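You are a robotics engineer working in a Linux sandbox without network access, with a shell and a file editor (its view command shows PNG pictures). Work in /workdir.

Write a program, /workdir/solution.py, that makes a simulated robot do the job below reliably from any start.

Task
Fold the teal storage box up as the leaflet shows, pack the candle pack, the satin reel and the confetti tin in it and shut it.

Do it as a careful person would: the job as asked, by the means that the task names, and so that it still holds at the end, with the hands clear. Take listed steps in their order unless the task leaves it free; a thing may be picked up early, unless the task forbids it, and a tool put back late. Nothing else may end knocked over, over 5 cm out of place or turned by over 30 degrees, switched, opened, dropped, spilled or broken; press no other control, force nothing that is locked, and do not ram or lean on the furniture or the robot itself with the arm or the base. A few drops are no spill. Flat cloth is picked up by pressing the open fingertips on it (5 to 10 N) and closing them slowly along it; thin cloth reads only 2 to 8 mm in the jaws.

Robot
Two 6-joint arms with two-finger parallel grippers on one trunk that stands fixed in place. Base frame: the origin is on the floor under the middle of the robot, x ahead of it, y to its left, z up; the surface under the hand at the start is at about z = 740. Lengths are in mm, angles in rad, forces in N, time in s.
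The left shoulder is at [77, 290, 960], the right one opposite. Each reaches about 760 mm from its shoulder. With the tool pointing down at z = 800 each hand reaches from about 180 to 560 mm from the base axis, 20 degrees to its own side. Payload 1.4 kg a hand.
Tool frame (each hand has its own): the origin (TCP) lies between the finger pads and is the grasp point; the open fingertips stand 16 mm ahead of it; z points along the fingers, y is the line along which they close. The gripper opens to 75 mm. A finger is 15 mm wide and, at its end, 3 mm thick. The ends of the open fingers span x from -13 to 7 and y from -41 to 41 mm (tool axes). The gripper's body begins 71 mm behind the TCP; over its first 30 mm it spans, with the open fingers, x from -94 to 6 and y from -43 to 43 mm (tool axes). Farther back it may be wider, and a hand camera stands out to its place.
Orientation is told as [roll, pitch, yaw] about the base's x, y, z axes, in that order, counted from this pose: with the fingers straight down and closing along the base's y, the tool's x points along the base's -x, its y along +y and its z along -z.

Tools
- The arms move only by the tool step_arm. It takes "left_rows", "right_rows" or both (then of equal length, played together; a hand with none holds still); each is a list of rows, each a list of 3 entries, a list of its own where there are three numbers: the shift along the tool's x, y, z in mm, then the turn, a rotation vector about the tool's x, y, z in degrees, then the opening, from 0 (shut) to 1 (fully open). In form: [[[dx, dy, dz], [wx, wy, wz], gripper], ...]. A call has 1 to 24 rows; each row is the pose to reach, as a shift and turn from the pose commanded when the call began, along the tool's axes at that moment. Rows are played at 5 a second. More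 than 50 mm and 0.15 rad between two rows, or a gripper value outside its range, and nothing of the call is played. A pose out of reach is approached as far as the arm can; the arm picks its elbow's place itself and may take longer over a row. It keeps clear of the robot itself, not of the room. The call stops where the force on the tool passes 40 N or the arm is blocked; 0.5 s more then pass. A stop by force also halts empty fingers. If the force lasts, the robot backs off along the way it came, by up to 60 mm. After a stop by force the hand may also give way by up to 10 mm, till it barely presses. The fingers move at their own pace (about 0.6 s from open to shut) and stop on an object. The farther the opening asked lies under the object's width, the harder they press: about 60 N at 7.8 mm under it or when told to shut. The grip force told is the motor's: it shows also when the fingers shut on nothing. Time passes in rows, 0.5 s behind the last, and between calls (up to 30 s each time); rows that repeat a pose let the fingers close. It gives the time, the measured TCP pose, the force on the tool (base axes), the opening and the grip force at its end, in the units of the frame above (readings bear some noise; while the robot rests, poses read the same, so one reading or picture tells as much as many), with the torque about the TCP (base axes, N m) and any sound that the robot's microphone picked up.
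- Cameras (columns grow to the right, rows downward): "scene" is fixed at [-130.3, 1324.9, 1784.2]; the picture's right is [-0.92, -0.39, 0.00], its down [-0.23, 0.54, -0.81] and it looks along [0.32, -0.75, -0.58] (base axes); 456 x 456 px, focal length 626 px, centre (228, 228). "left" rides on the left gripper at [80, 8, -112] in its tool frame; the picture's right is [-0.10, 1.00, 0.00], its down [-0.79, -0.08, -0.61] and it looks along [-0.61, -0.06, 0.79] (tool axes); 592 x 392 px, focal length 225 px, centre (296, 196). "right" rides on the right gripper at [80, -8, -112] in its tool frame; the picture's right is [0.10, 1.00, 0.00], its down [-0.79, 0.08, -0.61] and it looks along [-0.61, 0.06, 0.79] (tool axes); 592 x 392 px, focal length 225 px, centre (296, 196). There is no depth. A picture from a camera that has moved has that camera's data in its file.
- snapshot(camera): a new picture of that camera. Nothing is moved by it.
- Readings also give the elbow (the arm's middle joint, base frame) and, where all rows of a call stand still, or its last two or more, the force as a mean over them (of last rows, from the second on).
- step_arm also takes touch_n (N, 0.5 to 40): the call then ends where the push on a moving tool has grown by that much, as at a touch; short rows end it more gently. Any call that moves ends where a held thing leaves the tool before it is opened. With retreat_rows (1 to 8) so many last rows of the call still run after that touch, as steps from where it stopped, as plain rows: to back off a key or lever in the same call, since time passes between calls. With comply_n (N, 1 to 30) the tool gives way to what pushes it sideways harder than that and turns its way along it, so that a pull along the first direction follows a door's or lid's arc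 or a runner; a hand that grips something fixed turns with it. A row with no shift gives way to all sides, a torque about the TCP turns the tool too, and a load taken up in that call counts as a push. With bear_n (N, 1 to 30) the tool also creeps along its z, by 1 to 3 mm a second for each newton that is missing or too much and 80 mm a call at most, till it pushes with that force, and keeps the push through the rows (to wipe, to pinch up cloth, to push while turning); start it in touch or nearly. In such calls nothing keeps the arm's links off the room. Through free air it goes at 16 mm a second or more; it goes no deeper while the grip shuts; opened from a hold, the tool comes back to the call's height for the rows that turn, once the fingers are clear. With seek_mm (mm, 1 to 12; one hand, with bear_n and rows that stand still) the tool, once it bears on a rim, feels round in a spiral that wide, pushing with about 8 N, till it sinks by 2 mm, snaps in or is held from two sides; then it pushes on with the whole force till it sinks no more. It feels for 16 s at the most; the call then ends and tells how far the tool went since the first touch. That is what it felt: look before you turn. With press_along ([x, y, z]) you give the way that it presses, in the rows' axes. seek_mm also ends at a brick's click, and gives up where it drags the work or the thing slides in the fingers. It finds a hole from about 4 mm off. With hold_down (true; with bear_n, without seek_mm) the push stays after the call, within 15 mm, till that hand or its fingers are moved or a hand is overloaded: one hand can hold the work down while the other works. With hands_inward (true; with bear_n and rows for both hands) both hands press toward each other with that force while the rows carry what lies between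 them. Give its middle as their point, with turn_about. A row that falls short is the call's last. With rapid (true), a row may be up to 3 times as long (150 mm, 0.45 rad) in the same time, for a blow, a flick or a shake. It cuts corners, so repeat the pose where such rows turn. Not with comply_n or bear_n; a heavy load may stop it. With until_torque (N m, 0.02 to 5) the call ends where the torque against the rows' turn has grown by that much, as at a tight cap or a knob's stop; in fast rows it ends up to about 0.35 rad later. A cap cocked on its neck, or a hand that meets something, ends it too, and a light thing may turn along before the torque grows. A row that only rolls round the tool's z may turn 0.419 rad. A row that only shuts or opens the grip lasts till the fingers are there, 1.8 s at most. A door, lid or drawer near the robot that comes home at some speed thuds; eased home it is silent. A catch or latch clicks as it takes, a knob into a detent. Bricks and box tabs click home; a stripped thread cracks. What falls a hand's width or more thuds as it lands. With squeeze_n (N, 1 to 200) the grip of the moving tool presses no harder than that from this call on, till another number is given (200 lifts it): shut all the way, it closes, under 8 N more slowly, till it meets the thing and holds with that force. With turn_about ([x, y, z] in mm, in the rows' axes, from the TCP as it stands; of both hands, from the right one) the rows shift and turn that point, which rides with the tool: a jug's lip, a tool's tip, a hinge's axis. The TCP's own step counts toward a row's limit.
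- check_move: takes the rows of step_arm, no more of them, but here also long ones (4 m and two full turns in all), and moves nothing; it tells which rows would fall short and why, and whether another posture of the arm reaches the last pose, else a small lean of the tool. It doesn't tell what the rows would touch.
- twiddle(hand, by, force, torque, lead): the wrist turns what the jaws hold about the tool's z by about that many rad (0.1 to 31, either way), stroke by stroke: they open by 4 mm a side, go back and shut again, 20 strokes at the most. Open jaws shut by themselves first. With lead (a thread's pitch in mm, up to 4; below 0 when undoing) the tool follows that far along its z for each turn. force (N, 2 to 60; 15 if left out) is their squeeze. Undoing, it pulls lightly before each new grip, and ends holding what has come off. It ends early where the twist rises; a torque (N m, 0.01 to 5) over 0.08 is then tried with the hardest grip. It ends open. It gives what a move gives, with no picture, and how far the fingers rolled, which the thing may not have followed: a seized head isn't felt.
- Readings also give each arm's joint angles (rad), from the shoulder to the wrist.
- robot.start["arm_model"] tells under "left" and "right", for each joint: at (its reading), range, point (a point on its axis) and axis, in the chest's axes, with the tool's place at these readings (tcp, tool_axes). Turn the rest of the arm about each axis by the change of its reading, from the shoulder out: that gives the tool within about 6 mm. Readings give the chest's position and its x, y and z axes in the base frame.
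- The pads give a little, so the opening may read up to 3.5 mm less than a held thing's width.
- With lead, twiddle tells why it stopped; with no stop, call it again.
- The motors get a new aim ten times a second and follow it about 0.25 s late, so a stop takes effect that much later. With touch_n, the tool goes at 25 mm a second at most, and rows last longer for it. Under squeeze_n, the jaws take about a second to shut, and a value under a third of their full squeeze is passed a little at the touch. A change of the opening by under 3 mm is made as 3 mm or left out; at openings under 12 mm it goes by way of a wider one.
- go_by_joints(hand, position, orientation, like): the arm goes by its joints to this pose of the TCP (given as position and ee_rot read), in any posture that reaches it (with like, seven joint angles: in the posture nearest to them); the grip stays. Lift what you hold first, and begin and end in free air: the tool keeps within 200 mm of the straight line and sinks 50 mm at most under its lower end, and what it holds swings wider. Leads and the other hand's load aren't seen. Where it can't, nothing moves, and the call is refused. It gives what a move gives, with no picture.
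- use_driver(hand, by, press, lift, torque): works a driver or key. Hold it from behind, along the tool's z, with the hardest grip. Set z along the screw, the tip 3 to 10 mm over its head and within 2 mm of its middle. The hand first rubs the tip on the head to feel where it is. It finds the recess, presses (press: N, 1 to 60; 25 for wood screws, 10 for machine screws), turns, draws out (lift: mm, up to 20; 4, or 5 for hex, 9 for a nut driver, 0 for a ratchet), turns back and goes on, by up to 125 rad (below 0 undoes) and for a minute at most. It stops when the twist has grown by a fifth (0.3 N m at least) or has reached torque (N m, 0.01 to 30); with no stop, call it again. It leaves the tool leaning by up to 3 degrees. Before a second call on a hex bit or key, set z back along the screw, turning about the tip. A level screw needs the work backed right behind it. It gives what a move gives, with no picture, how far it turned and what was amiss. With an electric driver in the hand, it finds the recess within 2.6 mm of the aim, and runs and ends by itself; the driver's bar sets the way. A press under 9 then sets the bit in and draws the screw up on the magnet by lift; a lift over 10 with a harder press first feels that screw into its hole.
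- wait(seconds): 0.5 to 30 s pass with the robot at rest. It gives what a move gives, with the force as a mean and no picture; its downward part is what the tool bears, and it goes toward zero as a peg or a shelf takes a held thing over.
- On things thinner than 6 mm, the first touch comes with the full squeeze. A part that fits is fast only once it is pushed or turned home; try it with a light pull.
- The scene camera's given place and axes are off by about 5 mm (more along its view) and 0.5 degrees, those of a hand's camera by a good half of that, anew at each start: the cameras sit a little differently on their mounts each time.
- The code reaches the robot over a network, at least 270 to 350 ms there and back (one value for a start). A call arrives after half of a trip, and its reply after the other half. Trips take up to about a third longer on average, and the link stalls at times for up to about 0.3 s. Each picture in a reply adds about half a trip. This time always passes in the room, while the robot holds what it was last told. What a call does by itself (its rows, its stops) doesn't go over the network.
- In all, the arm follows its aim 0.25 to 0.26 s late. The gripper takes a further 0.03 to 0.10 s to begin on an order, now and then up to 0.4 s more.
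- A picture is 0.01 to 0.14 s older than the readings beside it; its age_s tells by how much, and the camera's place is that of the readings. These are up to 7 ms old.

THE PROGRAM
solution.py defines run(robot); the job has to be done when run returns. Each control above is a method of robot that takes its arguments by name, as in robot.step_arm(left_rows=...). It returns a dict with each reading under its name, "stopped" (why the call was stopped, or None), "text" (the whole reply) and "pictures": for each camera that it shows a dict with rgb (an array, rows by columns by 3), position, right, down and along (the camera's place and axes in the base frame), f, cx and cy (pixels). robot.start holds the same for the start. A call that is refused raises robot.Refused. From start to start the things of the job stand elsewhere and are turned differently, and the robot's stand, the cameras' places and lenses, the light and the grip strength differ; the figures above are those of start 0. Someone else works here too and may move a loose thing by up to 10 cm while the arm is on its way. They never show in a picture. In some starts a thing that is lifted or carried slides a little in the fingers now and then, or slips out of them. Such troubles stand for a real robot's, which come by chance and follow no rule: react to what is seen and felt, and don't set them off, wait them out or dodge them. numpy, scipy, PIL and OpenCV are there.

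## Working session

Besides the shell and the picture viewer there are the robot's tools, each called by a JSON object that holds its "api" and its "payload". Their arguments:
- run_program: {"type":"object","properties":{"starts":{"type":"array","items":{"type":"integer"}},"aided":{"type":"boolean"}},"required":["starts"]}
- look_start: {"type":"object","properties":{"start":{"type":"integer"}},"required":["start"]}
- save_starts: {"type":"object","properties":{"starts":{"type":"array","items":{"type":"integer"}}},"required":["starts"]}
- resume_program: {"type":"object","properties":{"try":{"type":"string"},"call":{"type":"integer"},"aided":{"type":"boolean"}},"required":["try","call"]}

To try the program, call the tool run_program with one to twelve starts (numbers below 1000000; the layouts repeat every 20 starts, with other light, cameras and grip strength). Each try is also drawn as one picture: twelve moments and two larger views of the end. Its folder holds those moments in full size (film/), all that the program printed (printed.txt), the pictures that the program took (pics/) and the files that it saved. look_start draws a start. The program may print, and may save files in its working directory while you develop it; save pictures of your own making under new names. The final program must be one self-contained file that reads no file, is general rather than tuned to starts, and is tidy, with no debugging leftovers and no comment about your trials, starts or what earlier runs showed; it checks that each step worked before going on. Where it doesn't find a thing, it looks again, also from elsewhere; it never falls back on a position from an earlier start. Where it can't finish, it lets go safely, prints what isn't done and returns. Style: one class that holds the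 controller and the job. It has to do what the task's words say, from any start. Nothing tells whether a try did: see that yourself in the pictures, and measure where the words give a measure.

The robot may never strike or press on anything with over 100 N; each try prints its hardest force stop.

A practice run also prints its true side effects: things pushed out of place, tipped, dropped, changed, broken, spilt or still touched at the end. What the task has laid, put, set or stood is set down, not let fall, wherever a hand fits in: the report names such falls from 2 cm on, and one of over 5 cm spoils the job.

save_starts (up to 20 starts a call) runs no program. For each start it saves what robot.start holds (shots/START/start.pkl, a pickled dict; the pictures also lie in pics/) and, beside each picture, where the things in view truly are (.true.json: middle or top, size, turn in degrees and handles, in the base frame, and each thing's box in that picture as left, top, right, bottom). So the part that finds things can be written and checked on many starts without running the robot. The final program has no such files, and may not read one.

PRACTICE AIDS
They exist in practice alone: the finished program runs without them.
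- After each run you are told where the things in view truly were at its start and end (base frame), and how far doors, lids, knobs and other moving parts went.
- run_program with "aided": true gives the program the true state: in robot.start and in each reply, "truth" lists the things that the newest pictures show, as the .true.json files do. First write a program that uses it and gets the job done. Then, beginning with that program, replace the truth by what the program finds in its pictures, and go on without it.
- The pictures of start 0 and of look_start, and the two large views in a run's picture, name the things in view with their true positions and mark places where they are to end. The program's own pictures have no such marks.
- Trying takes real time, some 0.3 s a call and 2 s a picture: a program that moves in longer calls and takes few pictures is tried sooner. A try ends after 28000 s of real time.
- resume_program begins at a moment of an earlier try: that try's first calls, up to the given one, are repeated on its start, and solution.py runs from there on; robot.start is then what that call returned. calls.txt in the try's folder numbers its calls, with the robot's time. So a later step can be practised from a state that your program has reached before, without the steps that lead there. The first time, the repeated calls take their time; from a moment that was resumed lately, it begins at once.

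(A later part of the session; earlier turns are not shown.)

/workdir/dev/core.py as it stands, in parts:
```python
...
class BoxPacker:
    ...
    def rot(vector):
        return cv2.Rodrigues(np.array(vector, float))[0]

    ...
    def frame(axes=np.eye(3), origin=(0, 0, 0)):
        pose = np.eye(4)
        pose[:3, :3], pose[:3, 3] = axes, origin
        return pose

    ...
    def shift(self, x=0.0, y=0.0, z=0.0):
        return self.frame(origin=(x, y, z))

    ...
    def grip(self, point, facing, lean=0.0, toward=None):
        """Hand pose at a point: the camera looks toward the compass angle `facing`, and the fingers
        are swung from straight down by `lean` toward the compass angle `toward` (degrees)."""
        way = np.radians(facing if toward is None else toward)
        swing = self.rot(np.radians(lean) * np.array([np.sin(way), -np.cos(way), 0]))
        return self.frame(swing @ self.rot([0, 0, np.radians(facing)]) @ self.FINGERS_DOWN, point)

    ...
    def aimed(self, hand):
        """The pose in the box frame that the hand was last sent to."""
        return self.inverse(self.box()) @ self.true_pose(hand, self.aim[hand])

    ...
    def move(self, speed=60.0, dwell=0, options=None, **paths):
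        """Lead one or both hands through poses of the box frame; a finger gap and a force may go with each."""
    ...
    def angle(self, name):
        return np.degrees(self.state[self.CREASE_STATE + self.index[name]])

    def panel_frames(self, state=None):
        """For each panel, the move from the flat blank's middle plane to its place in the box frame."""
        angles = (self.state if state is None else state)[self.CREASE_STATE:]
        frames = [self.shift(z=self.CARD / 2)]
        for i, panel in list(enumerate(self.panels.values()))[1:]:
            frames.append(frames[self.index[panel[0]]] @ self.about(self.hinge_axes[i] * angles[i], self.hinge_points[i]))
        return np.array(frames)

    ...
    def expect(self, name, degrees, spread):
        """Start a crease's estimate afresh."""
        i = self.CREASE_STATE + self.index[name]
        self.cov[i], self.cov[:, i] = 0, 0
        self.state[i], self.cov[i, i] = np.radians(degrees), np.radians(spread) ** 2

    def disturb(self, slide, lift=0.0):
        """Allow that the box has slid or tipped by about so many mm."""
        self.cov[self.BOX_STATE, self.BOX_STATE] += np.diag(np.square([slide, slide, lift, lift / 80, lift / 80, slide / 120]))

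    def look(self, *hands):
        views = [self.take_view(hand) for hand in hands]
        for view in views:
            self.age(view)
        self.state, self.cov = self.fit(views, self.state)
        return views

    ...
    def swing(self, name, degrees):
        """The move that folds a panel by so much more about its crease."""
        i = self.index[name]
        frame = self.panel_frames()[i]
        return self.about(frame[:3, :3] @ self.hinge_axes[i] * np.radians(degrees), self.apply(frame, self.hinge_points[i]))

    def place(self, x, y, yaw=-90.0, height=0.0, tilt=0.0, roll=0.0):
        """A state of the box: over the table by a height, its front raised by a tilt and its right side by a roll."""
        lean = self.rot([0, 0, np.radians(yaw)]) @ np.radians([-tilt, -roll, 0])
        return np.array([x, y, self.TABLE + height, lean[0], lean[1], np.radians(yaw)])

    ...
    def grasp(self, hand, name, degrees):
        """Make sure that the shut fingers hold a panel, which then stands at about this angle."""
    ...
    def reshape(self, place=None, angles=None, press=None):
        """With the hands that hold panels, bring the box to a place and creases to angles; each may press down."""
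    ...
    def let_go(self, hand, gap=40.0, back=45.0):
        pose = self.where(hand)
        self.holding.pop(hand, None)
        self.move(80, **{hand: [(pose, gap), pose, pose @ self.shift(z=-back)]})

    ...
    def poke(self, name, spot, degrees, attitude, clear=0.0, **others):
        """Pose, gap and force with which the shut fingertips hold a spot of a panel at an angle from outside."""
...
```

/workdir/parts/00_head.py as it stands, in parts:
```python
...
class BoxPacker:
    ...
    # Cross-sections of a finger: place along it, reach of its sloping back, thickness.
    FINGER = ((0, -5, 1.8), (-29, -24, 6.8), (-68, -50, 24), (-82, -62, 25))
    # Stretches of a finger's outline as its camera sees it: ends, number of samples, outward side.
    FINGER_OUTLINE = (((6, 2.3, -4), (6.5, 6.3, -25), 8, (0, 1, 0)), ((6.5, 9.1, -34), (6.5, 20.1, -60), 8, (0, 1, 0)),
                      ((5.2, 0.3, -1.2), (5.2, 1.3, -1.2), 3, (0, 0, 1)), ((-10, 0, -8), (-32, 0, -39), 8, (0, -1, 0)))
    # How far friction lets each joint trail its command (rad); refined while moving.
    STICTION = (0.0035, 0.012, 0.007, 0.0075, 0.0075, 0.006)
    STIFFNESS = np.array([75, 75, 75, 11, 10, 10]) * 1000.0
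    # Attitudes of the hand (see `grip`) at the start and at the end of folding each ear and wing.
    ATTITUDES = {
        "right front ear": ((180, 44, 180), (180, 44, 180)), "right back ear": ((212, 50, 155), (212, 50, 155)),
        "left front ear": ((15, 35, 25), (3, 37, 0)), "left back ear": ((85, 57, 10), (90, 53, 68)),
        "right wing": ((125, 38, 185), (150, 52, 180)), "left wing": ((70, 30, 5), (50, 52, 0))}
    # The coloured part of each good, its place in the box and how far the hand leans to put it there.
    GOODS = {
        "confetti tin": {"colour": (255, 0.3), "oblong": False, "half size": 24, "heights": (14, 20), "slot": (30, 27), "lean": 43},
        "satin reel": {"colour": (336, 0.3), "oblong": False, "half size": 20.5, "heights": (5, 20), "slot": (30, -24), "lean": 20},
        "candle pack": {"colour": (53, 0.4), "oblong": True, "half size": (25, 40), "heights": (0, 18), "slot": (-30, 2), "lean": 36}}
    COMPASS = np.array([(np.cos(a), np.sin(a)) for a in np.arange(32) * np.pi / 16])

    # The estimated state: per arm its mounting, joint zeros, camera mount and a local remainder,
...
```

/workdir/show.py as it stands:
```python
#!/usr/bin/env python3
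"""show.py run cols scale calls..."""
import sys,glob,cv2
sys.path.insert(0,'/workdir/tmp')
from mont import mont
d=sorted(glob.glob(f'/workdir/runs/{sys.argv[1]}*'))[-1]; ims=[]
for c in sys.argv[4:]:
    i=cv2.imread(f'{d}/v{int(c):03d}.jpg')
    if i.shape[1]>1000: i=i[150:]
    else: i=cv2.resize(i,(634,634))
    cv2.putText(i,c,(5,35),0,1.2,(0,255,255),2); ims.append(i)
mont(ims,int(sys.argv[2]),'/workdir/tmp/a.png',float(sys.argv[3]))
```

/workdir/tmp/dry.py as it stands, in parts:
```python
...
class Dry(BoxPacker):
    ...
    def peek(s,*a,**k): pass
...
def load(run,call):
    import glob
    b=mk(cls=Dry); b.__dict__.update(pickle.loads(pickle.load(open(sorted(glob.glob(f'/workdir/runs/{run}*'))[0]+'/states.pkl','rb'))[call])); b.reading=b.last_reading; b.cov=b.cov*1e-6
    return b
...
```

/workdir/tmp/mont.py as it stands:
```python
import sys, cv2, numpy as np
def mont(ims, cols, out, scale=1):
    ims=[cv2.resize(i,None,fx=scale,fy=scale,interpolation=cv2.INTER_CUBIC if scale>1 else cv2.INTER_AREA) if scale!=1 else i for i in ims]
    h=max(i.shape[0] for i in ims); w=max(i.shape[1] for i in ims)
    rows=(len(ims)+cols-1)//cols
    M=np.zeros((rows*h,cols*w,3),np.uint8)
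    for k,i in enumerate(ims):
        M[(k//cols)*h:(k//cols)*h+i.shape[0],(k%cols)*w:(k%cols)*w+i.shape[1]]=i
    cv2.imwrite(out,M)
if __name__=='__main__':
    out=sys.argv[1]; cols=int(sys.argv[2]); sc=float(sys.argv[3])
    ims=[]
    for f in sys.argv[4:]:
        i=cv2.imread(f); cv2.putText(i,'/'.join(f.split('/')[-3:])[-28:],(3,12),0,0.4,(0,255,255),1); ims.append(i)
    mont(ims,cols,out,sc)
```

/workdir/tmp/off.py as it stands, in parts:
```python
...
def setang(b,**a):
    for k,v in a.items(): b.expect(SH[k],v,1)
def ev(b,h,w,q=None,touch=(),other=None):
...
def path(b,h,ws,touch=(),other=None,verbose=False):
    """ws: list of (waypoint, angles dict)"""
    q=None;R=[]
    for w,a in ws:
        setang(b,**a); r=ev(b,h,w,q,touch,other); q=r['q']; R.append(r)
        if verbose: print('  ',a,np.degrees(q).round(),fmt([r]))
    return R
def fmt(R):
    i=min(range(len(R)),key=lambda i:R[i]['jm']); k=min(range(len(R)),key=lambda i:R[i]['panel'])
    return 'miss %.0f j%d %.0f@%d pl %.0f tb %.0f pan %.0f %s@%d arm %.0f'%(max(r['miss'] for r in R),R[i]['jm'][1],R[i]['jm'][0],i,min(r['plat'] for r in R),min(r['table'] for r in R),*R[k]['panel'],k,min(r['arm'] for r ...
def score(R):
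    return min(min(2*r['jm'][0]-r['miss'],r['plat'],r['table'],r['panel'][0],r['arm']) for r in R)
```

```bash
cd /workdir && cat > tmp/s2.py <<'E'
from dry import *
d=load('062',327)
keep=d.state.copy()
for bx,by in ((390,90),(390,50),(420,60)):
  for tuck in (50,):
    for L in (35,42,50,58):
        d.state=keep.copy(); d.state[48:50]=bx,by; R={h:[] for h in d.HANDS}; q={h:None for h in d.HANDS}
        for a in (0,30,60,90,105,120):
            o=None
            for h in d.HANDS:
                setang(d,Lw=0,Rw=0,tuck=tuck); s=d.SIDE[h]
                g=d.swing(h+' wing',a)@d.grip((117*s,56.5,122),90+90*s,L)
                setang(d,Lw=a,Rw=a)
                o=ev(d,h,(g,3),q[h],[h+' wing'],o); q[h]=o['q']; R[h].append(o)
        print(bx,by,tuck,L,fmt(R['left']),'|',fmt(R['right']))
  for L in (40,55,70,80):
    for h in d.HANDS:
        d.state=keep.copy(); d.state[48:50]=bx,by; s=d.SIDE[h]
        ws=[((d.swing('tuck',a)@d.grip((50*s,56.5,203),90+90*s,L),3),{'tuck':a}) for a in (0,30,60,80,100)]
        print('  tuck',h,L,fmt(path(d,h,ws,['tuck'])))
E
cd tmp && time python3 s2.py
```

```text
390 90 50 35 miss 0 j6 34@0 pl 99 tb 155 pan -1 tuck/fing@5 arm 99 | miss 0 j4 23@5 pl 102 tb 155 pan -1 tuck/fing@5 arm -53
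390 90 50 42 miss 0 j6 30@0 pl 83 tb 139 pan -1 tuck/body@5 arm 99 | miss 0 j4 25@5 pl 86 tb 139 pan -1 tuck/body@5 arm -46
390 90 50 50 miss 0 j6 25@0 pl 70 tb 118 pan -1 tuck/fing@5 arm 99 | miss 0 j4 27@5 pl 74 tb 117 pan -1 tuck/fing@5 arm -59
390 90 50 58 miss 0 j6 19@0 pl 64 tb 96 pan -1 tuck/fing@5 arm 99 | miss 0 j4 28@5 pl 68 tb 95 pan -1 tuck/fing@5 arm -61
  tuck left 40 miss 764 j2 2@4 pl -35 tb -54 pan 14 tuck/fing@1 arm 99
  tuck right 40 miss 85 j4 2@4 pl -2 tb 71 pan 13 tuck/fing@0 arm 99
  tuck left 55 miss 430 j3 2@4 pl -26 tb -42 pan 13 tuck/fing@2 arm 99
  tuck right 55 miss 85 j4 2@4 pl 19 tb 74 pan 13 tuck/fing@0 arm 99
  tuck left 70 miss 190 j4 2@4 pl 16 tb 2 pan 14 tuck/fing@0 arm 99
  tuck right 70 miss 55 j4 2@4 pl 52 tb 92 pan 13 tuck/fing@0 arm 99
  tuck left 80 miss 130 j4 2@4 pl 57 tb 38 pan 15 tuck/fing@1 arm 99
  tuck right 80 miss 26 j4 2@4 pl 79 tb 106 pan 14 tuck/fing@4 arm 99
390 50 50 35 miss 0 j4 38@0 pl 99 tb 155 pan -1 tuck/fing@5 arm 99 | miss 0 j4 32@5 pl 101 tb 155 pan -1 tuck/fing@5 arm -56
390 50 50 42 miss 0 j6 38@0 pl 83 tb 139 pan -1 tuck/body@5 arm 99 | miss 0 j4 34@5 pl 86 tb 139 pan -1 tuck/body@5 arm -53
390 50 50 50 miss 0 j3 33@2 pl 70 tb 118 pan -1 tuck/fing@5 arm 99 | miss 0 j4 37@5 pl 73 tb 117 pan -1 tuck/fing@5 arm -59
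390 50 50 58 miss 0 j3 24@2 pl 64 tb 96 pan -1 tuck/fing@5 arm 99 | miss 0 j5 30@5 pl 68 tb 95 pan -1 tuck/fing@5 arm -61
  tuck left 40 miss 726 j2 2@4 pl -35 tb -34 pan 14 tuck/fing@1 arm 99
  tuck right 40 miss 135 j4 2@4 pl -9 tb 52 pan 13 tuck/fing@0 arm 99
  tuck left 55 miss 390 j3 2@4 pl -11 tb -2 pan 13 tuck/fing@2 arm 99
  tuck right 55 miss 132 j4 2@4 pl 10 tb 59 pan 13 tuck/fing@0 arm 99
  tuck left 70 miss 172 j4 2@3 pl 21 tb 18 pan 14 tuck/fing@0 arm 99
  tuck right 70 miss 85 j4 2@4 pl 46 tb 82 pan 13 tuck/fing@0 arm 99
  tuck left 80 miss 104 j4 2@4 pl 62 tb 60 pan 15 tuck/fing@1 arm 99
  tuck right 80 miss 45 j4 2@4 pl 76 tb 101 pan 14 tuck/fing@4 arm 99
420 60 50 35 miss 0 j4 33@0 pl 123 tb 155 pan -1 tuck/fing@5 arm 99 | miss 0 j4 28@5 pl 126 tb 155 pan -1 tuck/fing@5 arm -56
420 60 50 42 miss 0 j4 34@0 pl 110 tb 139 pan -1 tuck/body@5 arm 99 | miss 0 j4 32@5 pl 113 tb 139 pan -1 tuck/body@5 arm -48
420 60 50 50 miss 0 j6 32@0 pl 98 tb 118 pan -1 tuck/fing@5 arm 99 | miss 0 j4 36@5 pl 102 tb 117 pan -1 tuck/fing@5 arm -59
420 60 50 58 miss 0 j6 27@0 pl 94 tb 96 pan -1 tuck/fing@5 arm 99 | miss 0 j5 30@5 pl 97 tb 95 pan -1 tuck/fing@5 arm -61
  tuck left 40 miss 361 j3 2@4 pl -14 tb 28 pan 14 tuck/fing@1 arm 99
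  tuck right 40 miss 90 j4 2@4 pl 19 tb 69 pan 13 tuck/fing@0 arm 99
  tuck left 55 miss 226 j4 2@4 pl 4 tb 7 pan 13 tuck/fing@2 arm 99
  tuck right 55 miss 83 j4 2@4 pl 41 tb 76 pan 13 tuck/fing@0 arm 99
  tuck left 70 miss 125 j4 2@4 pl 57 tb 45 pan 14 tuck/fing@0 arm 99
  tuck right 70 miss 46 j4 2@4 pl 77 tb 96 pan 13 tuck/fing@0 arm 99
  tuck left 80 miss 76 j4 2@4 pl 94 tb 81 pan 15 tuck/fing@1 arm 99
  tuck right 80 miss 19 j4 2@4 pl 105 tb 106 pan 14 tuck/fing@4 arm 99
real	0m2.588s
user	0m2.392s
sys	0m0.226s
```

```bash
cd /workdir && cat > tmp/s2.py <<'E'
from dry import *
d=load('062',327)
keep=d.state.copy()
def wing(h,L=42): return d.panel_frames()[d.index[h+' wing']]@d.frame(d.rot([-np.pi/2,0,0]),(115*d.SIDE[h],178,0))@d.grip((0,0,0),90+90*d.SIDE[h],L)
for L in (36,42,48):
    R={h:[] for h in d.HANDS}; q={h:None for h in d.HANDS}
    for a,b in ((0,0),(0,60),(0,90),(0,120),(30,105),(60,90),(90,75),(120,60),(55,60)):
        setang(d,Lw=a,Rw=b); o=None
        for h in d.HANDS: o=ev(d,h,(wing(h,L),3),q[h],[h+' wing'],o); q[h]=o['q']; R[h].append(o)
    print(L,fmt(R['left']),'|',fmt(R['right']))
setang(d,Lw=55,Rw=62); keep=d.state.copy(); o=ev(d,'left',(wing('left'),3))
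def opt(f,p0,n=150):
    rng=np.random.default_rng(0); p=np.array(p0,float); b=f(p); print(p,b)
    for it in range(n):
        q=p+rng.normal(0,5,len(p)).round(); c=f(q)
        if c[0]>b[0]: p,b=q,c
    print('  ->',p,b)
def f(p):
    d.state=keep.copy()
    ws=[(d.poke('tuck',(40,272),a,d.grip((0,0,0),*(p[:3]+(p[3:6]-p[:3])*a/100)),cl),{'tuck':a}) for a,cl in((0,16),(0,0),(35,0),(70,0),(102,0))]
    R=path(d,'right',ws,['tuck'],o); return score(R),fmt(R)
opt(f,(120,50,195,150,45,170)); opt(f,(190,55,205,180,45,180))
setang(d,Lw=88,Rw=88,lid=40,tuck=50); keep=d.state.copy()
def g(p):
    global o
    d.state=keep.copy()
    o=ev(d,'left',(d.grip((-35,63,40),*p),0,(0,-4,0)),None,['back']); return score([o]),fmt([o])
opt(g,(60,25,-30)); opt(g,(0,35,-30)); g((60,25,-30))
def f(p):
    d.state=keep.copy()
    ws=[(d.poke('tuck',(-20,263),a,d.grip((0,0,0),*p),cl,lid=l),{'tuck':a,'lid':l}) for l,a,cl in((40,50,16),(50,60,0),(54,85,0),(54,109,0),(60,109,0),(68,107,0))]
    R=path(d,'right',ws,['tuck'],o); return score(R),fmt(R)
opt(f,(120,45,120)); opt(f,(160,45,130))
E
cd tmp && time python3 s2.py
```

```text
36 miss 0 j6 33@0 pl 98 tb 155 pan -1 tuck/fing@7 arm 99 | miss 0 j4 23@3 pl 100 tb 155 pan -1 tuck/fing@3 arm 21
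42 miss 0 j6 30@0 pl 85 tb 140 pan -1 tuck/fing@7 arm 99 | miss 0 j4 25@3 pl 88 tb 140 pan -1 tuck/fing@3 arm 22
48 miss 0 j6 27@0 pl 74 tb 124 pan 7 tuck/fing@7 arm 99 | miss 0 j4 27@3 pl 77 tb 124 pan 7 tuck/fing@3 arm 24
[120.  50. 195. 150.  45. 170.] (np.float64(-578.9447684446594), 'miss 581 j2 1@3 pl 141 tb -109 pan -28 B/wrist@4 arm 109')
  -> [113.  40. 179. 139.  40. 166.] (np.float64(18.875160700831003), 'miss 3 j4 11@0 pl 167 tb 195 pan 19 tuck/fing@1 arm 83')
[190.  55. 205. 180.  45. 180.] (np.float64(-571.8442032181122), 'miss 573 j2 1@3 pl 143 tb -135 pan -25 B/wrist@4 arm 111')
  -> [206.  25. 164. 169.  43. 183.] (np.float64(23.81875549271253), 'miss 0 j4 14@0 pl 215 tb 185 pan 24 tuck/fing@0 arm 68')
[ 60.  25. -30.] (np.float64(1.3584465554997949), 'miss 0 j4 16@0 pl 204 tb 75 pan 1 lid/tip@0 arm 99')
  -> [ 80.  51. -24.] (np.float64(6.484534267545117), 'miss 0 j4 4@0 pl 213 tb 42 pan 6 lid/tip@0 arm 99')
[  0.  35. -30.] (np.float64(6.1970223425300155), 'miss 0 j4 17@0 pl 242 tb 70 pan 6 lid/tip@0 arm 99')
  -> [  2.  44. -33.] (np.float64(8.413806168763587), 'miss 0 j4 4@0 pl 250 tb 61 pan 8 lid/tip@0 arm 99')
[120.  45. 120.] (np.float64(1.607530695226803), 'miss 0 j5 62@5 pl 15 tb 80 pan 2 F/tip@5 arm 52')
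  -> [89. 33. 95.] (np.float64(3.159801597348506), 'miss 0 j4 32@0 pl 15 tb 103 pan 3 lid/tip@5 arm 14')
[160.  45. 130.] (np.float64(2.877948277413688), 'miss 0 j3 66@5 pl 67 tb 89 pan 3 F/tip@5 arm 56')
  -> [191.  21. 120.] (np.float64(6.277603815821509), 'miss 0 j4 27@0 pl 92 tb 106 pan 6 F/tip@5 arm 9')
real	0m22.994s
user	0m22.991s
sys	0m0.172s
```

```bash
cd /workdir && cat > parts/85_lid.py <<'E'

    # ------------------------------------------------------------------ the lid

    def crease_lid(self):
        """Take both wings and fold each well over while the other holds the lid; then bend the tuck forward."""
        def held(hand):
            upright = self.frame(self.rot([-np.pi / 2, 0, 0]), (115 * self.SIDE[hand], 178, 0))
            return self.panel_frames()[self.index[hand + " wing"]] @ upright @ self.grip((0, 0, 0), 90 + 90 * self.SIDE[hand], 49)

        self.move(150, **{hand: (held(hand) @ self.shift(z=-65), 44) for hand in self.HANDS})
        self.look("left", "right")
        self.move(50, 3, **{hand: [held(hand), (held(hand), 0)] for hand in self.HANDS})
        for hand in self.HANDS:
            self.grasp(hand, hand + " wing", self.angle(hand + " wing"))
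        self.reshape(angles={"right wing": 122})
        self.look("left", "right")
        self.reshape(angles={"right wing": 58, "left wing": 122})
        self.look("left", "right")
        self.reshape(angles={"left wing": 56})
        self.let_go("right", 30, 60)
        self.look("left", "right")

        def at(degrees, clear=0.0):
            return self.poke("tuck", (40, 272), degrees, self.attitude("tuck", degrees / 100), clear)

        start = self.angle("tuck")
        self.move(150, right=[(self.shift(90, 0, 25) @ at(start, 20)[0], 0), self.shift(0, 0, 25) @ at(start, 20)[0], at(start, 16)])
        self.peek("left", "right", tag="behind")
        self.move(60, 1, right=[at(a) for a in np.linspace(start, 100, 6)])
        self.peek("left", "right", tag="tuck")
        self.move(90, right=[at(70, 1), at(45, 15)])
        self.move(150, right=self.shift(110, 0, 0) @ self.aimed("right"))
        self.let_go("left", 30, 60)
        self.expect("tuck", 50, 8)
        self.disturb(5)
        self.look("left", "right")

    def attitude(self, name, part):
        first, last = np.array(self.ATTITUDES[name])
        return self.grip((0, 0, 0), *(first + (last - first) * part))

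    def enter_wings(self):
        """Push both wings in from outside and, pressing on them, draw the lid down until they are inside the walls."""
        def both(*stages):
            return {hand: [self.poke(hand + " wing", (122 * self.SIDE[hand], 195), max(degrees, self.angle(hand + " wing")),
                                     self.grip((0, 0, 0), 90 + 55 * self.SIDE[hand], 52, 90 + 80 * self.SIDE[hand]), clear, lid=lid)
                           for lid, degrees, clear in stages] for hand in self.HANDS}

        lid = self.angle("lid")
        self.move(150, **both((lid, 0, 40), (lid, 0, 16)))
        self.peek("left", "right", tag="behind")
        self.move(40, 1, **both((lid, 0, 0), (lid, 80, 0), (lid, 97, 0)))
        self.peek("left", "right", tag="in")
        self.move(40, 1, **both((20, 97, 0), (38, 96, 0), (56, 94, 0)))
        self.peek("left", "right", tag="down")
        self.move(60, **both((54, 90, 2), (54, 90, 25)))
        self.peek("left", "right", tag="off")
E
python3 - <<'E'
s=open('/workdir/parts/00_head.py').read()
s=s.replace('''"right wing": ((125, 38, 185), (150, 52, 180)), "left wing": ((70, 30, 5), (50, 52, 0))}''','''"tuck": ((200, 28, 165), (170, 43, 180))}''').replace("each ear and wing","each ear and the tuck")
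open('/workdir/parts/00_head.py','w').write(s)
E
P=8 N=40 ./D "d.crease_lid(); d.enter_wings(); d.pause('left',10); d.peek('left','scene')" 062 327
```

```text
enter_wings:move(40, 1, **both((20, 97, l j5 34@6 pl 99 tb 70 pan 1 Lw/fing@6 arm 138
enter_wings:move(40, 1, **both((20, 97, r j5 50@0 pl 105 tb 68 pan 1 Rw/fing@6 arm 138
enter_wings:move(60, **both((54, 90, 2) l j5 35@0 pl 100 tb 71 pan 3 Lw/fing@0 arm 154
enter_wings:move(60, **both((54, 90, 2) r j3 48@2 pl 106 tb 70 pan 4 Rw/fing@0 arm 154
```

{"api": "resume_program", "payload": {"try": "062_start0", "call": 327, "aided": true}}

```text
start 0: the program ran to its end; ended at 565 s after 42 calls; force stops 0; side effects: none; picture: runs/064_start0/film.png
truly, at the start (base frame, mm): teal storage box middle [388.0, 138.0, 741.0], turned -102.0 degrees; candle pack middle [543.0, -152.0, 753.0], turned -80.0 degrees; teal storage box inside top [392.0, 137.0, 743.0], turned -102.0 degrees; satin reel middle [448.0, -162.0, 754.0], turned -93.0 degrees; confetti tin middle [369.0, -172.0, 754.0], turned -73.0 degrees; parts tray middle [463.0, -161.0, 745.0], turned -83.0 degrees; teal storage box front wall middle [303.0, 156.0, 741.0], turned to 0.0 degrees (shut 90.0, open 0.0); teal storage box right inner wall middle [347.0, -49.0, 741.0], turned to 0.0 degrees (shut 90.0, open 0.0); teal storage box right front ear middle [280.0, 44.0, 741.0], turned to -0.0 degrees (shut 90.0, open 0.0); teal storage box right wall top middle [354.0, -17.0, 741.0], turned to 0.0 degrees (shut 90.0, open 0.0); teal storage box right outer wall middle [361.0, 16.0, 741.0], turned to -0.0 degrees (shut 90.0, open 0.0); teal storage box left front ear middle [329.0, 268.0, 741.0], turned to -0.0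 degrees (shut 90.0, open 0.0); teal storage box right back ear middle [447.0, 7.0, 741.0], turned to 0.0 degrees (shut 90.0, open 0.0); teal storage box back wall middle [473.0, 119.0, 741.0], turned to -0.0 degrees (shut 90.0, open 0.0); teal storage box left outer wall middle [414.0, 259.0, 741.0], turned to -0.0 degrees (shut 90.0, open 0.0); teal storage box left wall top middle [421.0, 292.0, 741.0], turned to 0.0 degrees (shut 90.0, open 0.0)
truly, at the end (base frame, mm): teal storage box middle [327.0, 87.0, 741.0], turned -118.0 degrees; candle pack middle [342.0, 114.0, 752.0], turned -117.0 degrees; teal storage box inside top [331.0, 85.0, 743.0], turned -118.0 degrees; satin reel middle [291.0, 69.0, 753.0], turned -122.0 degrees; confetti tin middle [335.0, 47.0, 753.0], turned -100.0 degrees; teal storage box left wall top middle [370.0, 166.0, 803.0], turned to 81.4 degrees (shut 90.0, open 0.0); teal storage box right lid wing middle [312.0, -11.0, 857.0], turned to 61.5 degrees (shut 90.0, open 0.0); teal storage box left outer wall middle [372.0, 169.0, 772.0], turned to 89.6 degrees (shut 90.0, open 0.0); teal storage box left inner wall middle [368.0, 163.0, 774.0], turned to 97.8 degrees (shut 90.0, open 0.0); teal storage box right wall top middle [284.0, 7.0, 803.0], turned to 80.5 degrees (shut 90.0, open 0.0); teal storage box left lid wing middle [399.0, 152.0, 857.0], turned to 65.7 degrees (shut 90.0, open 0.0); teal storage box right inner wall middle [286.0, 10.0, 774.0], turned to 98.7 degrees (shut 90.0, open 0.0); teal storage box right outer wall middle [283.0, 4.0, 772.0], turned to 89.6 degrees (shut 90.0, open 0.0); teal storage box lid middle [373.0, 62.0, 857.0], turned to 1.5 degrees (shut 90.0, open 0.0); teal storage box back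 wall middle [376.0, 60.0, 772.0], turned to 91.2 degrees (shut 90.0, open 0.0); teal storage box front wall middle [277.0, 113.0, 772.0], turned to 89.5 degrees (shut 90.0, open 0.0)
truly, parts that move: teal storage box front wall turns from 90 (shut) to 0 (open) degrees: 0 at the start, 0 to 89.5 on the way, 89.5 at the end; teal storage box right inner wall turns from 90 (shut) to 0 (open) degrees: 0 at the start, 0 to 98.8 on the way, 98.7 at the end; teal storage box right front ear turns from 90 (shut) to 0 (open) degrees: -0 at the start, -0 to 89.5 on the way, 89.5 at the end; teal storage box right wall top turns from 90 (shut) to 0 (open) degrees: 0 at the start, 0 to 80.5 on the way, 80.5 at the end; teal storage box right outer wall turns from 90 (shut) to 0 (open) degrees: -0 at the start, -0 to 89.6 on the way, 89.6 at the end; teal storage box left front ear turns from 90 (shut) to 0 (open) degrees: -0 at the start, -0 to 89.5 on the way, 89.5 at the end; teal storage box right back ear turns from 90 (shut) to 0 (open) degrees: 0 at the start, 0 to 89.5 on the way, 89.5 at the end; teal storage box back wall turns from 90 (shut) to 0 (open) degrees: -0 at the start, -0 to 91.2 on the way, 91.2 at the end
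```

```bash
cd /workdir && cat > L2 <<'E'
#!/bin/bash
/workdir/L ${1:-0} | sed -E 's/ [LR](be|fe|i|o|t)=[0-9]+//g' | cut -c1-230 | tail -${N:-40}
E
chmod +x L2; ./L2
```

```text
/workdir/runs/064_start0
[332] jaws l [-115.2   55.6  122.7] off[-0.2 -0.8 -0.2] F[ 0 -2  1] g2.0
[333] jaws r [115.5  56.1 122.1] off[ 0.4 -0.4 -0.8] F[0 1 3] g2.0
[346] behind box 384,85,742 y-89 t0 B=90 F=89 Lw=55 Rw=61 | l [-101.5   29.6  123.1] off[-0.   0.6  0.2] F[-1 -2  0] g2.0 | r [ 40.3  77.5 215.8] off[ 0.3 -1.1 -1. ] F[ 3 -2 -2] g0.0
[349] tuck box 355,113,741 y-113 t0 B=90 Lw=78 Rw=61 tuck=1 | l [-100.9   28.8  123.1] off[ 0.5 -0.2  0.1] F[ 0 -2  0] g2.0 | r [ 51.6  10.2 152.1] off[ 11.6  -1.8 -19.1] F[-2  3  2] g0.0
[357] behind box 355,113,741 y-113 t0 Lw=65 Rw=61 tuck=1 | l [-110.8   21.3  136. ] off[-1.2 -0.1 -4.1] F[-2  6 -1] g0.0 | r [118.3  29.2 139.5] off[-0.1 -1.7 -0.5] F[-1  5  0] g0.0
[360] in box 346,91,741 y-115 t0 B=90 Lw=76 Rw=61 tuck=1 | l [-75.2  16.6 142.8] off[6.6 0.2 2.8] F[0 3 0] g0.0 | r [ 71.   14.3 148.3] off[-10.8  -2.2   8.3] F[ 1 -2  0] g0.0
[363] down box 329,86,741 y-117 t0 B=91 F=89 Lw=65 Rw=61 lid=1 tuck=1 | l [-77.3 -32.7  76.1] off[ 6.7 -2.5  3.8] F[0 1 1] g0.0 | r [ 72.1 -24.7  85.8] off[-11.9   5.5  13.5] F[1 1 2] g0.0
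[366] off box 327,87,741 y-118 t0 B=91 F=89 Lw=65 Rw=61 lid=1 | l [-109.6  -33.    73.8] off[ 1.9 -2.  -0. ] F[ 4 -4  0] g0.0 | r [111.6 -30.5  73.6] off[ 0.1  0.6 -0.3] F[-2  3 -2] g0.0
[369]  box 327,87,741 y-118 t0 B=91 F=89 Lw=65 Rw=61 lid=1 | l [-109.8  -32.7   73.9] off[ 1.8 -1.6  0.1] F[ 2 -3  1] g0.0
[369] end 563.5 cpu 4
```

```bash
cd /workdir && cat > tmp/s2.py <<'E'
from dry import *
import itertools
d=load('062',327)
keep=d.state.copy()
def on(n,h,x,y,L): return d.panel_frames()[d.index[n]]@d.frame(d.rot([-np.pi/2,0,0]),(x*d.SIDE[h],y,0))@d.grip((0,0,0),90+90*d.SIDE[h],L)
res=[]
for bx,by,yaw,L in itertools.product((380,410),(90,130,170),(-90,-105,-120),(60,70,80,90)):
    d.state=keep.copy(); d.state[48:54]=d.place(bx,by,yaw); setang(d,Lw=56,Rw=61)
    o=ev(d,'left',(on('left wing','left',115,178,49),3)); ws=[]
    for a,b in ((0,60),(0,0),(35,0),(70,0),(100,0),(50,60)):
        setang(d,tuck=a); ws.append(((on('tuck','right',48,258,L)@d.shift(z=-b),3+b/2),{'tuck':a}))
    R=path(d,'right',ws,['tuck'],o); res.append((min(min(2*r['jm'][0]-r['miss'],r['plat']) for r in R+[o]),bx,by,yaw,L,fmt(R),fmt([o])))
res.sort(reverse=True)
for r in res[:8]+[r for r in res if r[3]==-90][:4]+[r for r in res if r[3]==-105][:4]: print(*r)
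E
cd tmp && time python3 s2.py
```

```text
26.645860086805 410 170 -90 90 miss 0 j4 13@4 pl 133 tb 91 pan -1 Rw/fing@4 arm 126 miss 0 j3 39@0 pl 122 tb 123 pan 0 Lw/tip@0 arm 99
18.635891329541593 410 130 -90 90 miss 0 j4 9@4 pl 130 tb 92 pan -1 Rw/fing@4 arm 125 miss 0 j3 37@0 pl 121 tb 123 pan 0 Lw/tip@0 arm 99
18.04624439077337 380 170 -90 90 miss 0 j4 9@4 pl 105 tb 91 pan -1 Rw/fing@4 arm 126 miss 0 j3 32@0 pl 93 tb 123 pan 0 Lw/tip@0 arm 99
13.421662486080333 410 170 -90 80 miss 0 j4 7@4 pl 103 tb 106 pan -1 Rw/fing@4 arm 127 miss 0 j3 39@0 pl 122 tb 123 pan 0 Lw/tip@0 arm 99
13.157889928129471 410 170 -105 90 miss 0 j4 7@4 pl 81 tb 91 pan -1 Rw/fing@4 arm 126 miss 0 j5 49@0 pl 171 tb 122 pan 0 Lw/tip@0 arm 99
11.69092792141727 410 90 -90 90 miss 0 j4 6@4 pl 127 tb 92 pan -1 Rw/fing@4 arm 125 miss 0 j3 38@0 pl 121 tb 123 pan 0 Lw/tip@0 arm 99
9.49926907729237 380 130 -90 90 miss 0 j4 5@4 pl 102 tb 92 pan -1 Rw/fing@4 arm 126 miss 0 j3 31@0 pl 93 tb 123 pan 0 Lw/tip@0 arm 99
7.220090561467469 410 170 -120 90 miss 0 j4 4@4 pl 41 tb 91 pan -1 Rw/fing@4 arm 126 miss 0 j5 42@0 pl 225 tb 122 pan 0 Lw/tip@0 arm 99
26.645860086805 410 170 -90 90 miss 0 j4 13@4 pl 133 tb 91 pan -1 Rw/fing@4 arm 126 miss 0 j3 39@0 pl 122 tb 123 pan 0 Lw/tip@0 arm 99
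18.635891329541593 410 130 -90 90 miss 0 j4 9@4 pl 130 tb 92 pan -1 Rw/fing@4 arm 125 miss 0 j3 37@0 pl 121 tb 123 pan 0 Lw/tip@0 arm 99
18.04624439077337 380 170 -90 90 miss 0 j4 9@4 pl 105 tb 91 pan -1 Rw/fing@4 arm 126 miss 0 j3 32@0 pl 93 tb 123 pan 0 Lw/tip@0 arm 99
13.421662486080333 410 170 -90 80 miss 0 j4 7@4 pl 103 tb 106 pan -1 Rw/fing@4 arm 127 miss 0 j3 39@0 pl 122 tb 123 pan 0 Lw/tip@0 arm 99
13.157889928129471 410 170 -105 90 miss 0 j4 7@4 pl 81 tb 91 pan -1 Rw/fing@4 arm 126 miss 0 j5 49@0 pl 171 tb 122 pan 0 Lw/tip@0 arm 99
5.359193690977468 380 170 -105 90 miss 0 j4 3@4 pl 56 tb 91 pan -1 Rw/fing@4 arm 126 miss 0 j3 45@0 pl 142 tb 122 pan 0 Lw/tip@0 arm 99
4.90476130101067 410 170 -105 80 miss 0 j4 2@4 pl 57 tb 106 pan -1 Rw/fing@4 arm 126 miss 0 j5 49@0 pl 171 tb 122 pan 0 Lw/tip@0 arm 99
3.69711114501982 410 130 -105 90 miss 0 j4 2@4 pl 78 tb 91 pan -1 Rw/fing@4 arm 125 miss 0 j3 50@0 pl 171 tb 122 pan 0 Lw/tip@0 arm 99
real	0m4.833s
user	0m4.582s
sys	0m0.272s
```

```bash
cd /workdir && python3 - <<'E'
s=open('/workdir/parts/85_lid.py').read()
old=s[s.index("    def crease_lid"):s.index("    def enter_wings")]
new='''    def take_flaps(self, **names):
        """Take hold of flaps of the upright lid, each hand from its own side."""
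        held = {}
        for hand, name in names.items():
            side, (x, y, lean) = self.SIDE[hand], (57, 256, 90) if name == "tuck" else (115, 178, 49)
            upright = self.panel_frames()[self.index[name]] @ self.frame(self.rot([-np.pi / 2, 0, 0]), (x * side, y, 0))
            held[hand] = upright @ self.grip((0, 0, 0), 90 + 90 * side, lean)
        self.move(150, **{hand: (pose @ self.shift(z=-65), 44) for hand, pose in held.items()})
        self.look("left", "right")
        self.move(50, 3, **{hand: [pose, (pose, 0)] for hand, pose in held.items()})
        for hand, name in names.items():
            self.grasp(hand, name, self.angle(name))

    def crease_lid(self):
        """Fold each wing well over, and the tuck forward, while the other hand holds the lid by a wing."""
        self.take_flaps(left="left wing", right="right wing")
        self.reshape(self.place(400, 90), {"right wing": 122})
        self.look("left", "right")
        self.reshape(angles={"right wing": 58, "left wing": 122})
        self.look("left", "right")
        self.reshape(self.place(410, 160), {"left wing": 60})
        self.let_go("right", 30, 60)
        self.take_flaps(right="tuck")
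        self.reshape(angles={"tuck": 95})
        self.look("left", "right")
        self.reshape(angles={"tuck": 48})
        self.let_go("right", 30, 70)
        self.let_go("left", 30, 60)
        self.disturb(5)
        self.look("left", "right")

'''
s=s.replace(old,new)
open('/workdir/parts/85_lid.py','w').write(s)
s=open('/workdir/parts/00_head.py').read()
s=s.replace(''',
        "tuck": ((200, 28, 165), (170, 43, 180))}''','}').replace("each ear and the tuck","each ear").replace("ATTITUDES","EAR_ATTITUDES")
open('/workdir/parts/00_head.py','w').write(s)
s=open('/workdir/parts/70_sides.py').read()
s=s.replace("ATTITUDES","EAR_ATTITUDES")
open('/workdir/parts/70_sides.py','w').write(s)
E
P=8 N=40 ./D "d.hush=0; d.crease_lid(); d.enter_wings(); d.pause('left',10); d.peek('left','scene')" 062 327
```

```text
reshape:move(60, 1, **{hand: [(self r j3 56@0 pl 112 tb 121 pan 8 Rw/fing@5 arm 39
reshape:move(60, 1, **{hand: [(self r j4 13@9 pl 134 tb 89 pan -0 Rw/fing@9 arm 134
reshape:move(60, 1, **{hand: [(self r j4 13@0 pl 136 tb 106 pan 1 Rw/fing@0 arm 134
enter_wings:move(40, 1, **both((20, 97, l j5 33@3 pl 121 tb 69 pan 3 Lw/fing@6 arm 137
enter_wings:move(40, 1, **both((20, 97, r j5 54@0 pl 127 tb 68 pan 1 Rw/fing@6 arm 137
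enter_wings:move(60, **both((54, 90, 2) l j5 34@0 pl 122 tb 71 pan 6 Lw/fing@0 arm 154
enter_wings:move(60, **both((54, 90, 2) r j5 55@2 pl 127 tb 69 pan 4 Rw/fing@0 arm 154
```

{"api": "resume_program", "payload": {"try": "062_start0", "call": 327, "aided": true}}

```text
start 0: the program ran to its end; ended at 573 s after 42 calls; force stops 0; side effects: none; picture: runs/065_start0/film.png
truly, at the start (base frame, mm): teal storage box middle [388.0, 138.0, 741.0], turned -102.0 degrees; candle pack middle [543.0, -152.0, 753.0], turned -80.0 degrees; teal storage box inside top [392.0, 137.0, 743.0], turned -102.0 degrees; satin reel middle [448.0, -162.0, 754.0], turned -93.0 degrees; confetti tin middle [369.0, -172.0, 754.0], turned -73.0 degrees; parts tray middle [463.0, -161.0, 745.0], turned -83.0 degrees; teal storage box front wall middle [303.0, 156.0, 741.0], turned to 0.0 degrees (shut 90.0, open 0.0); teal storage box right inner wall middle [347.0, -49.0, 741.0], turned to 0.0 degrees (shut 90.0, open 0.0); teal storage box right front ear middle [280.0, 44.0, 741.0], turned to -0.0 degrees (shut 90.0, open 0.0); teal storage box right wall top middle [354.0, -17.0, 741.0], turned to 0.0 degrees (shut 90.0, open 0.0); teal storage box right outer wall middle [361.0, 16.0, 741.0], turned to -0.0 degrees (shut 90.0, open 0.0); teal storage box left front ear middle [329.0, 268.0, 741.0], turned to -0.0 degrees (shut 90.0, open 0.0); teal storage box right back ear middle [447.0, 7.0, 741.0], turned to 0.0 degrees (shut 90.0, open 0.0); teal storage box back wall middle [473.0, 119.0, 741.0], turned to -0.0 degrees (shut 90.0, open 0.0); teal storage box left outer wall middle [414.0, 259.0, 741.0], turned to -0.0 degrees (shut 90.0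, open 0.0); teal storage box left wall top middle [421.0, 292.0, 741.0], turned to 0.0 degrees (shut 90.0, open 0.0)
truly, at the end (base frame, mm): teal storage box middle [406.0, 154.0, 741.0], turned -89.0 degrees; candle pack middle [405.0, 187.0, 752.0], turned -89.0 degrees; teal storage box inside top [410.0, 154.0, 743.0], turned -89.0 degrees; satin reel middle [381.0, 124.0, 753.0], turned -94.0 degrees; confetti tin middle [430.0, 125.0, 753.0], turned -72.0 degrees; teal storage box right wall top middle [407.0, 64.0, 803.0], turned to 80.5 degrees (shut 90.0, open 0.0); teal storage box left wall top middle [405.0, 245.0, 803.0], turned to 81.4 degrees (shut 90.0, open 0.0); teal storage box right outer wall middle [407.0, 61.0, 772.0], turned to 89.6 degrees (shut 90.0, open 0.0); teal storage box right inner wall middle [407.0, 68.0, 774.0], turned to 98.7 degrees (shut 90.0, open 0.0); teal storage box left outer wall middle [405.0, 248.0, 772.0], turned to 89.6 degrees (shut 90.0, open 0.0); teal storage box left inner wall middle [405.0, 241.0, 774.0], turned to 97.9 degrees (shut 90.0, open 0.0); teal storage box left lid wing middle [440.0, 246.0, 858.0], turned to 65.5 degrees (shut 90.0, open 0.0); teal storage box right lid wing middle [444.0, 60.0, 858.0], turned to 54.1 degrees (shut 90.0, open 0.0); teal storage box front wall middle [349.0, 154.0, 772.0], turned to 89.5 degrees (shut 90.0, open 0.0); teal storage box lid middle [461.0, 155.0, 857.0], turned to 0.8 degrees (shut 90.0, open 0.0); teal storage box back wall middle [462.0, 155.0, 772.0], turned to 90.3 degrees (shut 90.0, open 0.0)
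truly, parts that move: teal storage box front wall turns from 90 (shut) to 0 (open) degrees: 0 at the start, 0 to 89.5 on the way, 89.5 at the end; teal storage box right inner wall turns from 90 (shut) to 0 (open) degrees: 0 at the start, 0 to 98.8 on the way, 98.7 at the end; teal storage box right front ear turns from 90 (shut) to 0 (open) degrees: -0 at the start, -0 to 89.5 on the way, 89.5 at the end; teal storage box right wall top turns from 90 (shut) to 0 (open) degrees: 0 at the start, 0 to 80.5 on the way, 80.5 at the end; teal storage box right outer wall turns from 90 (shut) to 0 (open) degrees: -0 at the start, -0 to 89.6 on the way, 89.6 at the end; teal storage box left front ear turns from 90 (shut) to 0 (open) degrees: -0 at the start, -0 to 89.5 on the way, 89.5 at the end; teal storage box right back ear turns from 90 (shut) to 0 (open) degrees: 0 at the start, 0 to 89.5 on the way, 89.5 at the end; teal storage box back wall turns from 90 (shut) to 0 (open) degrees: -0 at the start, -0 to 90.3 on the way, 90.3 at the end
```

```bash
cd /workdir && ./L2
```

```text
/workdir/runs/065_start0
[330] l168/234 r169/239 box 388,92,741 y-90 t0 B=90 F=89 |T box 385,89,741 y-90 t0
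[332] jaws l [-115.3   56.1  122.1] off[-0.3 -0.4 -0.8] F[-1  0  1] g2.0
[333] jaws r [115.1  55.6 122.5] off[ 0.  -0.8 -0.4] F[1 1 3] g2.0
[336] l125/217 r47/77 box 397,91,741 y-90 t0 B=90 F=89 Rw=121 |T box 395,89,742 y-90 t0 B=90 F=89 Rw=122
[339] l53/81 r187/260 box 398,89,741 y-89 t0 B=90 F=89 Lw=122 Rw=60 |T box 394,86,741 y-89 t0 B=90 Lw=121 Rw=60
[344] l174/249 r7/9 box 411,159,741 y-89 t0 B=90 F=89 Lw=58 Rw=61 |T box 407,154,741 y-90 t0 B=90 F=89 Lw=58 Rw=61
[346] jaws r [ 56.8  56.5 199.7] off[-0.2 -1.  -1.2] F[ 1 -2  1] g2.0
[349] l148/227 r168/198 box 411,159,741 y-89 t0 B=90 F=89 Lw=58 Rw=60 tuck=94 |T box 408,155,742 y-90 t0 Lw=58 Rw=61 tuck=92
[354] l231/310 r118/154 box 411,159,741 y-90 t0 B=89 F=89 Lw=58 Rw=60 tuck=49 |T box 407,156,741 y-90 t0 F=89 Lw=58 Rw=61 tuck=47
[357] behind box 407,156,741 y-90 t0 Lw=58 Rw=61 tuck=47 | l [-119.3   34.   138.3] off[ 0.6 -0.3 -1.8] F[-4  5  0] g0.0 | r [118.5  31.2 142.4] off[-0.4 -1.4  2.3] F[-1  3  0] g0.0
[360] in box 404,156,742 y-90 t0 Lw=105 Rw=109 tuck=47 | l [-76.3  15.5 139.9] off[ 5.4 -1.9 -0.2] F[-3  3 -1] g0.0 | r [ 75.9  15.7 145.2] off[-5.8 -1.6  5. ] F[ 4 -3  1] g0.0
[363] down box 406,154,741 y-90 t0 F=89 Lw=84 Rw=66 tuck=48 | l [-66.5 -30.4  80.9] off[ 9.9 -1.2  7.4] F[0 0 2] g0.0 | r [ 59.  -24.1  94.2] off[-15.3   5.   20.4] F[1 1 1] g0.0
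[366] off box 406,154,741 y-89 t0 B=90 F=89 Lw=65 Rw=54 | l [-110.2  -30.2   75.2] off[ 1.3 -1.4 -1.3] F[ 3 -2  0] g0.0 | r [111.3 -31.1  72.9] off[-0.3 -2.3 -3.6] F[-3  3 -2] g0.0
[369]  box 406,154,741 y-89 t0 B=90 F=89 Lw=65 Rw=54 | l [-110.4  -30.5   75.3] off[ 1.2 -1.7 -1.2] F[ 3 -1  0] g0.0
[369] end 571.6 cpu 4
```

```bash
cd /workdir && ./show.py 065 2 0.5 359 360 362 363; tail -14 runs/065*/calls.txt
```

```text
356 556.8 s snapshot
357 557.3 s snapshot
358 560.2 s step_arm
359 560.5 s snapshot
360 561.0 s snapshot
361 565.0 s step_arm
362 565.3 s snapshot
363 565.8 s snapshot
364 567.7 s step_arm
365 568.0 s snapshot
366 568.5 s snapshot
367 571.6 s step_arm
368 572.0 s snapshot
369 572.6 s snapshot
```

View /workdir/tmp/a.png

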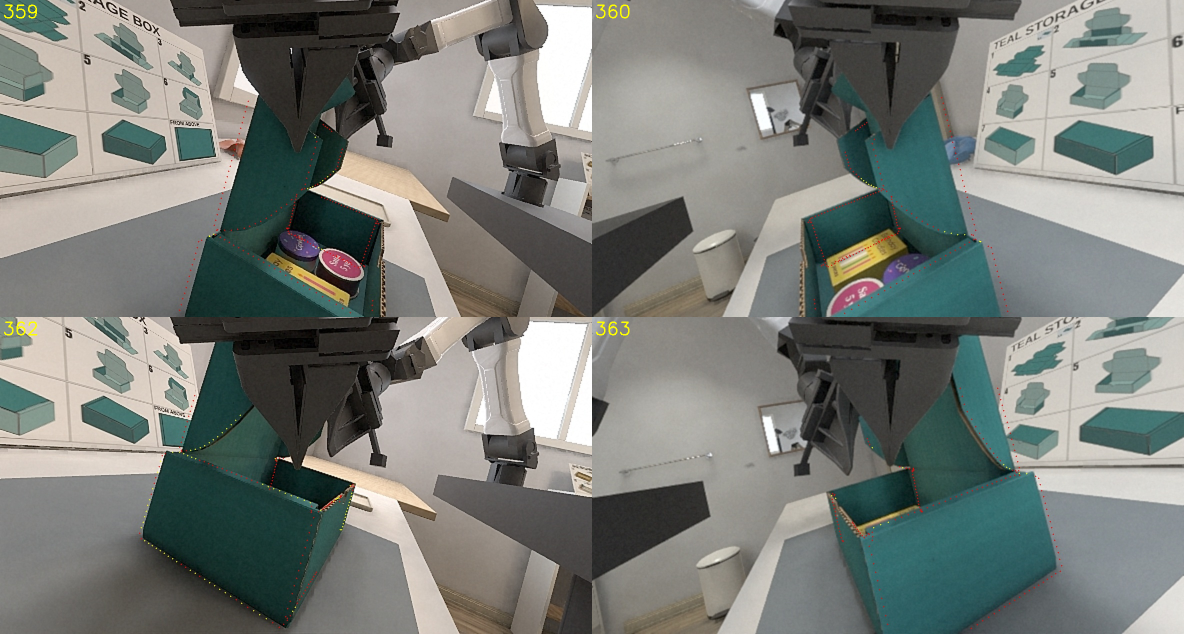

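```bash
cd /workdir && cat > tmp/s2.py <<'E'
from dry import *
import itertools
d=load('065',354)
keep=d.state.copy()
def st(h,lid,a,gap,L,yaw,follow):
    s=d.SIDE[h]
    att=d.rot([np.radians(lid*follow),0,0])@d.grip((0,0,0),90+(90+yaw)*s,L)[:3,:3]
    return d.poke(h+' wing',(120*s,198),a,att,0,lid=lid)[0]@d.shift(y=-s*gap/2),gap
for (bx,by),L,fo in itertools.product(((410,160),(410,90),(410,30)),(55,65,75),(1,0.7)):
    d.state=keep.copy(); d.state[48:54]=d.place(bx,by,-90)
    print(bx,by,L,fo,*[fmt(path(d,h,[(st(h,l,a,g,L,14,fo),dict(lid=l,Lw=a,Rw=a)) for l,a,g in ((0,58,50),(0,95,50),(0,115,37),(25,115,37),(52,115,37),(52,88,42))],[h+' wing','lid']))[:-6] for h in d.HANDS])
E
cd tmp && time python3 s2.py
```

```text
410 160 55 1 miss 81 j6 2@0 pl 116 tb 76 pan 1 tuck/tip@3  miss 0 j5 36@0 pl 110 tb 93 pan 1 tuck/tip@3 
410 160 55 0.7 miss 81 j6 2@0 pl 146 tb 79 pan 1 tuck/tip@2  miss 0 j5 36@0 pl 135 tb 95 pan 1 tuck/tip@2 
410 160 65 1 miss 148 j6 2@0 pl 130 tb 47 pan 1 tuck/tip@3  miss 0 j5 27@0 pl 115 tb 87 pan 1 tuck/tip@2 
410 160 65 0.7 miss 140 j6 2@0 pl 148 tb 53 pan 1 tuck/tip@2  miss 0 j5 27@0 pl 140 tb 72 pan 1 tuck/tip@2 
410 160 75 1 miss 232 j6 2@0 pl 122 tb 39 pan 4 tuck/tip@3  miss 0 j5 17@0 pl 123 tb 69 pan 4 tuck/tip@3 
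410 160 75 0.7 miss 206 j6 2@0 pl 137 tb 43 pan 4 tuck/tip@2  miss 0 j5 17@0 pl 147 tb 50 pan 4 tuck/tip@2 
410 90 55 1 miss 0 j4 2@0 pl 108 tb 93 pan 1 tuck/tip@3  miss 0 j4 32@0 pl 109 tb 93 pan 1 tuck/tip@3 
410 90 55 0.7 miss 0 j4 2@0 pl 136 tb 96 pan 1 tuck/tip@2  miss 0 j4 32@0 pl 134 tb 95 pan 1 tuck/tip@2 
410 90 65 1 miss 75 j6 2@0 pl 116 tb 74 pan 1 tuck/tip@3  miss 0 j5 24@0 pl 115 tb 87 pan 1 tuck/tip@2 
410 90 65 0.7 miss 75 j6 2@0 pl 144 tb 64 pan 1 tuck/tip@2  miss 0 j5 24@0 pl 140 tb 72 pan 1 tuck/tip@2 
410 90 75 1 miss 134 j6 2@0 pl 136 tb 34 pan 4 tuck/tip@3  miss 0 j5 14@0 pl 122 tb 69 pan 4 tuck/tip@3 
410 90 75 0.7 miss 134 j6 2@0 pl 158 tb 33 pan 4 tuck/tip@2  miss 0 j5 14@0 pl 146 tb 50 pan 4 tuck/tip@2 
410 30 55 1 miss 0 j4 13@0 pl 108 tb 93 pan 1 tuck/tip@3  miss 0 j4 23@0 pl 108 tb 93 pan 1 tuck/tip@3 
410 30 55 0.7 miss 0 j4 13@0 pl 135 tb 96 pan 1 tuck/tip@2  miss 0 j4 23@0 pl 134 tb 95 pan 1 tuck/tip@2 
410 30 65 1 miss 0 j4 5@0 pl 113 tb 88 pan 1 tuck/tip@3  miss 0 j4 20@0 pl 114 tb 87 pan 1 tuck/tip@2 
410 30 65 0.7 miss 0 j4 5@0 pl 141 tb 74 pan 1 tuck/tip@2  miss 0 j4 20@0 pl 139 tb 72 pan 1 tuck/tip@2 
410 30 75 1 miss 80 j6 2@0 pl 121 tb 63 pan 4 tuck/tip@3  miss 0 j6 10@0 pl 121 tb 69 pan 4 tuck/tip@3 
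410 30 75 0.7 miss 80 j6 2@0 pl 148 tb 50 pan 4 tuck/tip@2  miss 0 j6 10@0 pl 146 tb 50 pan 4 tuck/tip@2 
real	0m3.946s
user	0m3.591s
sys	0m0.243s
```

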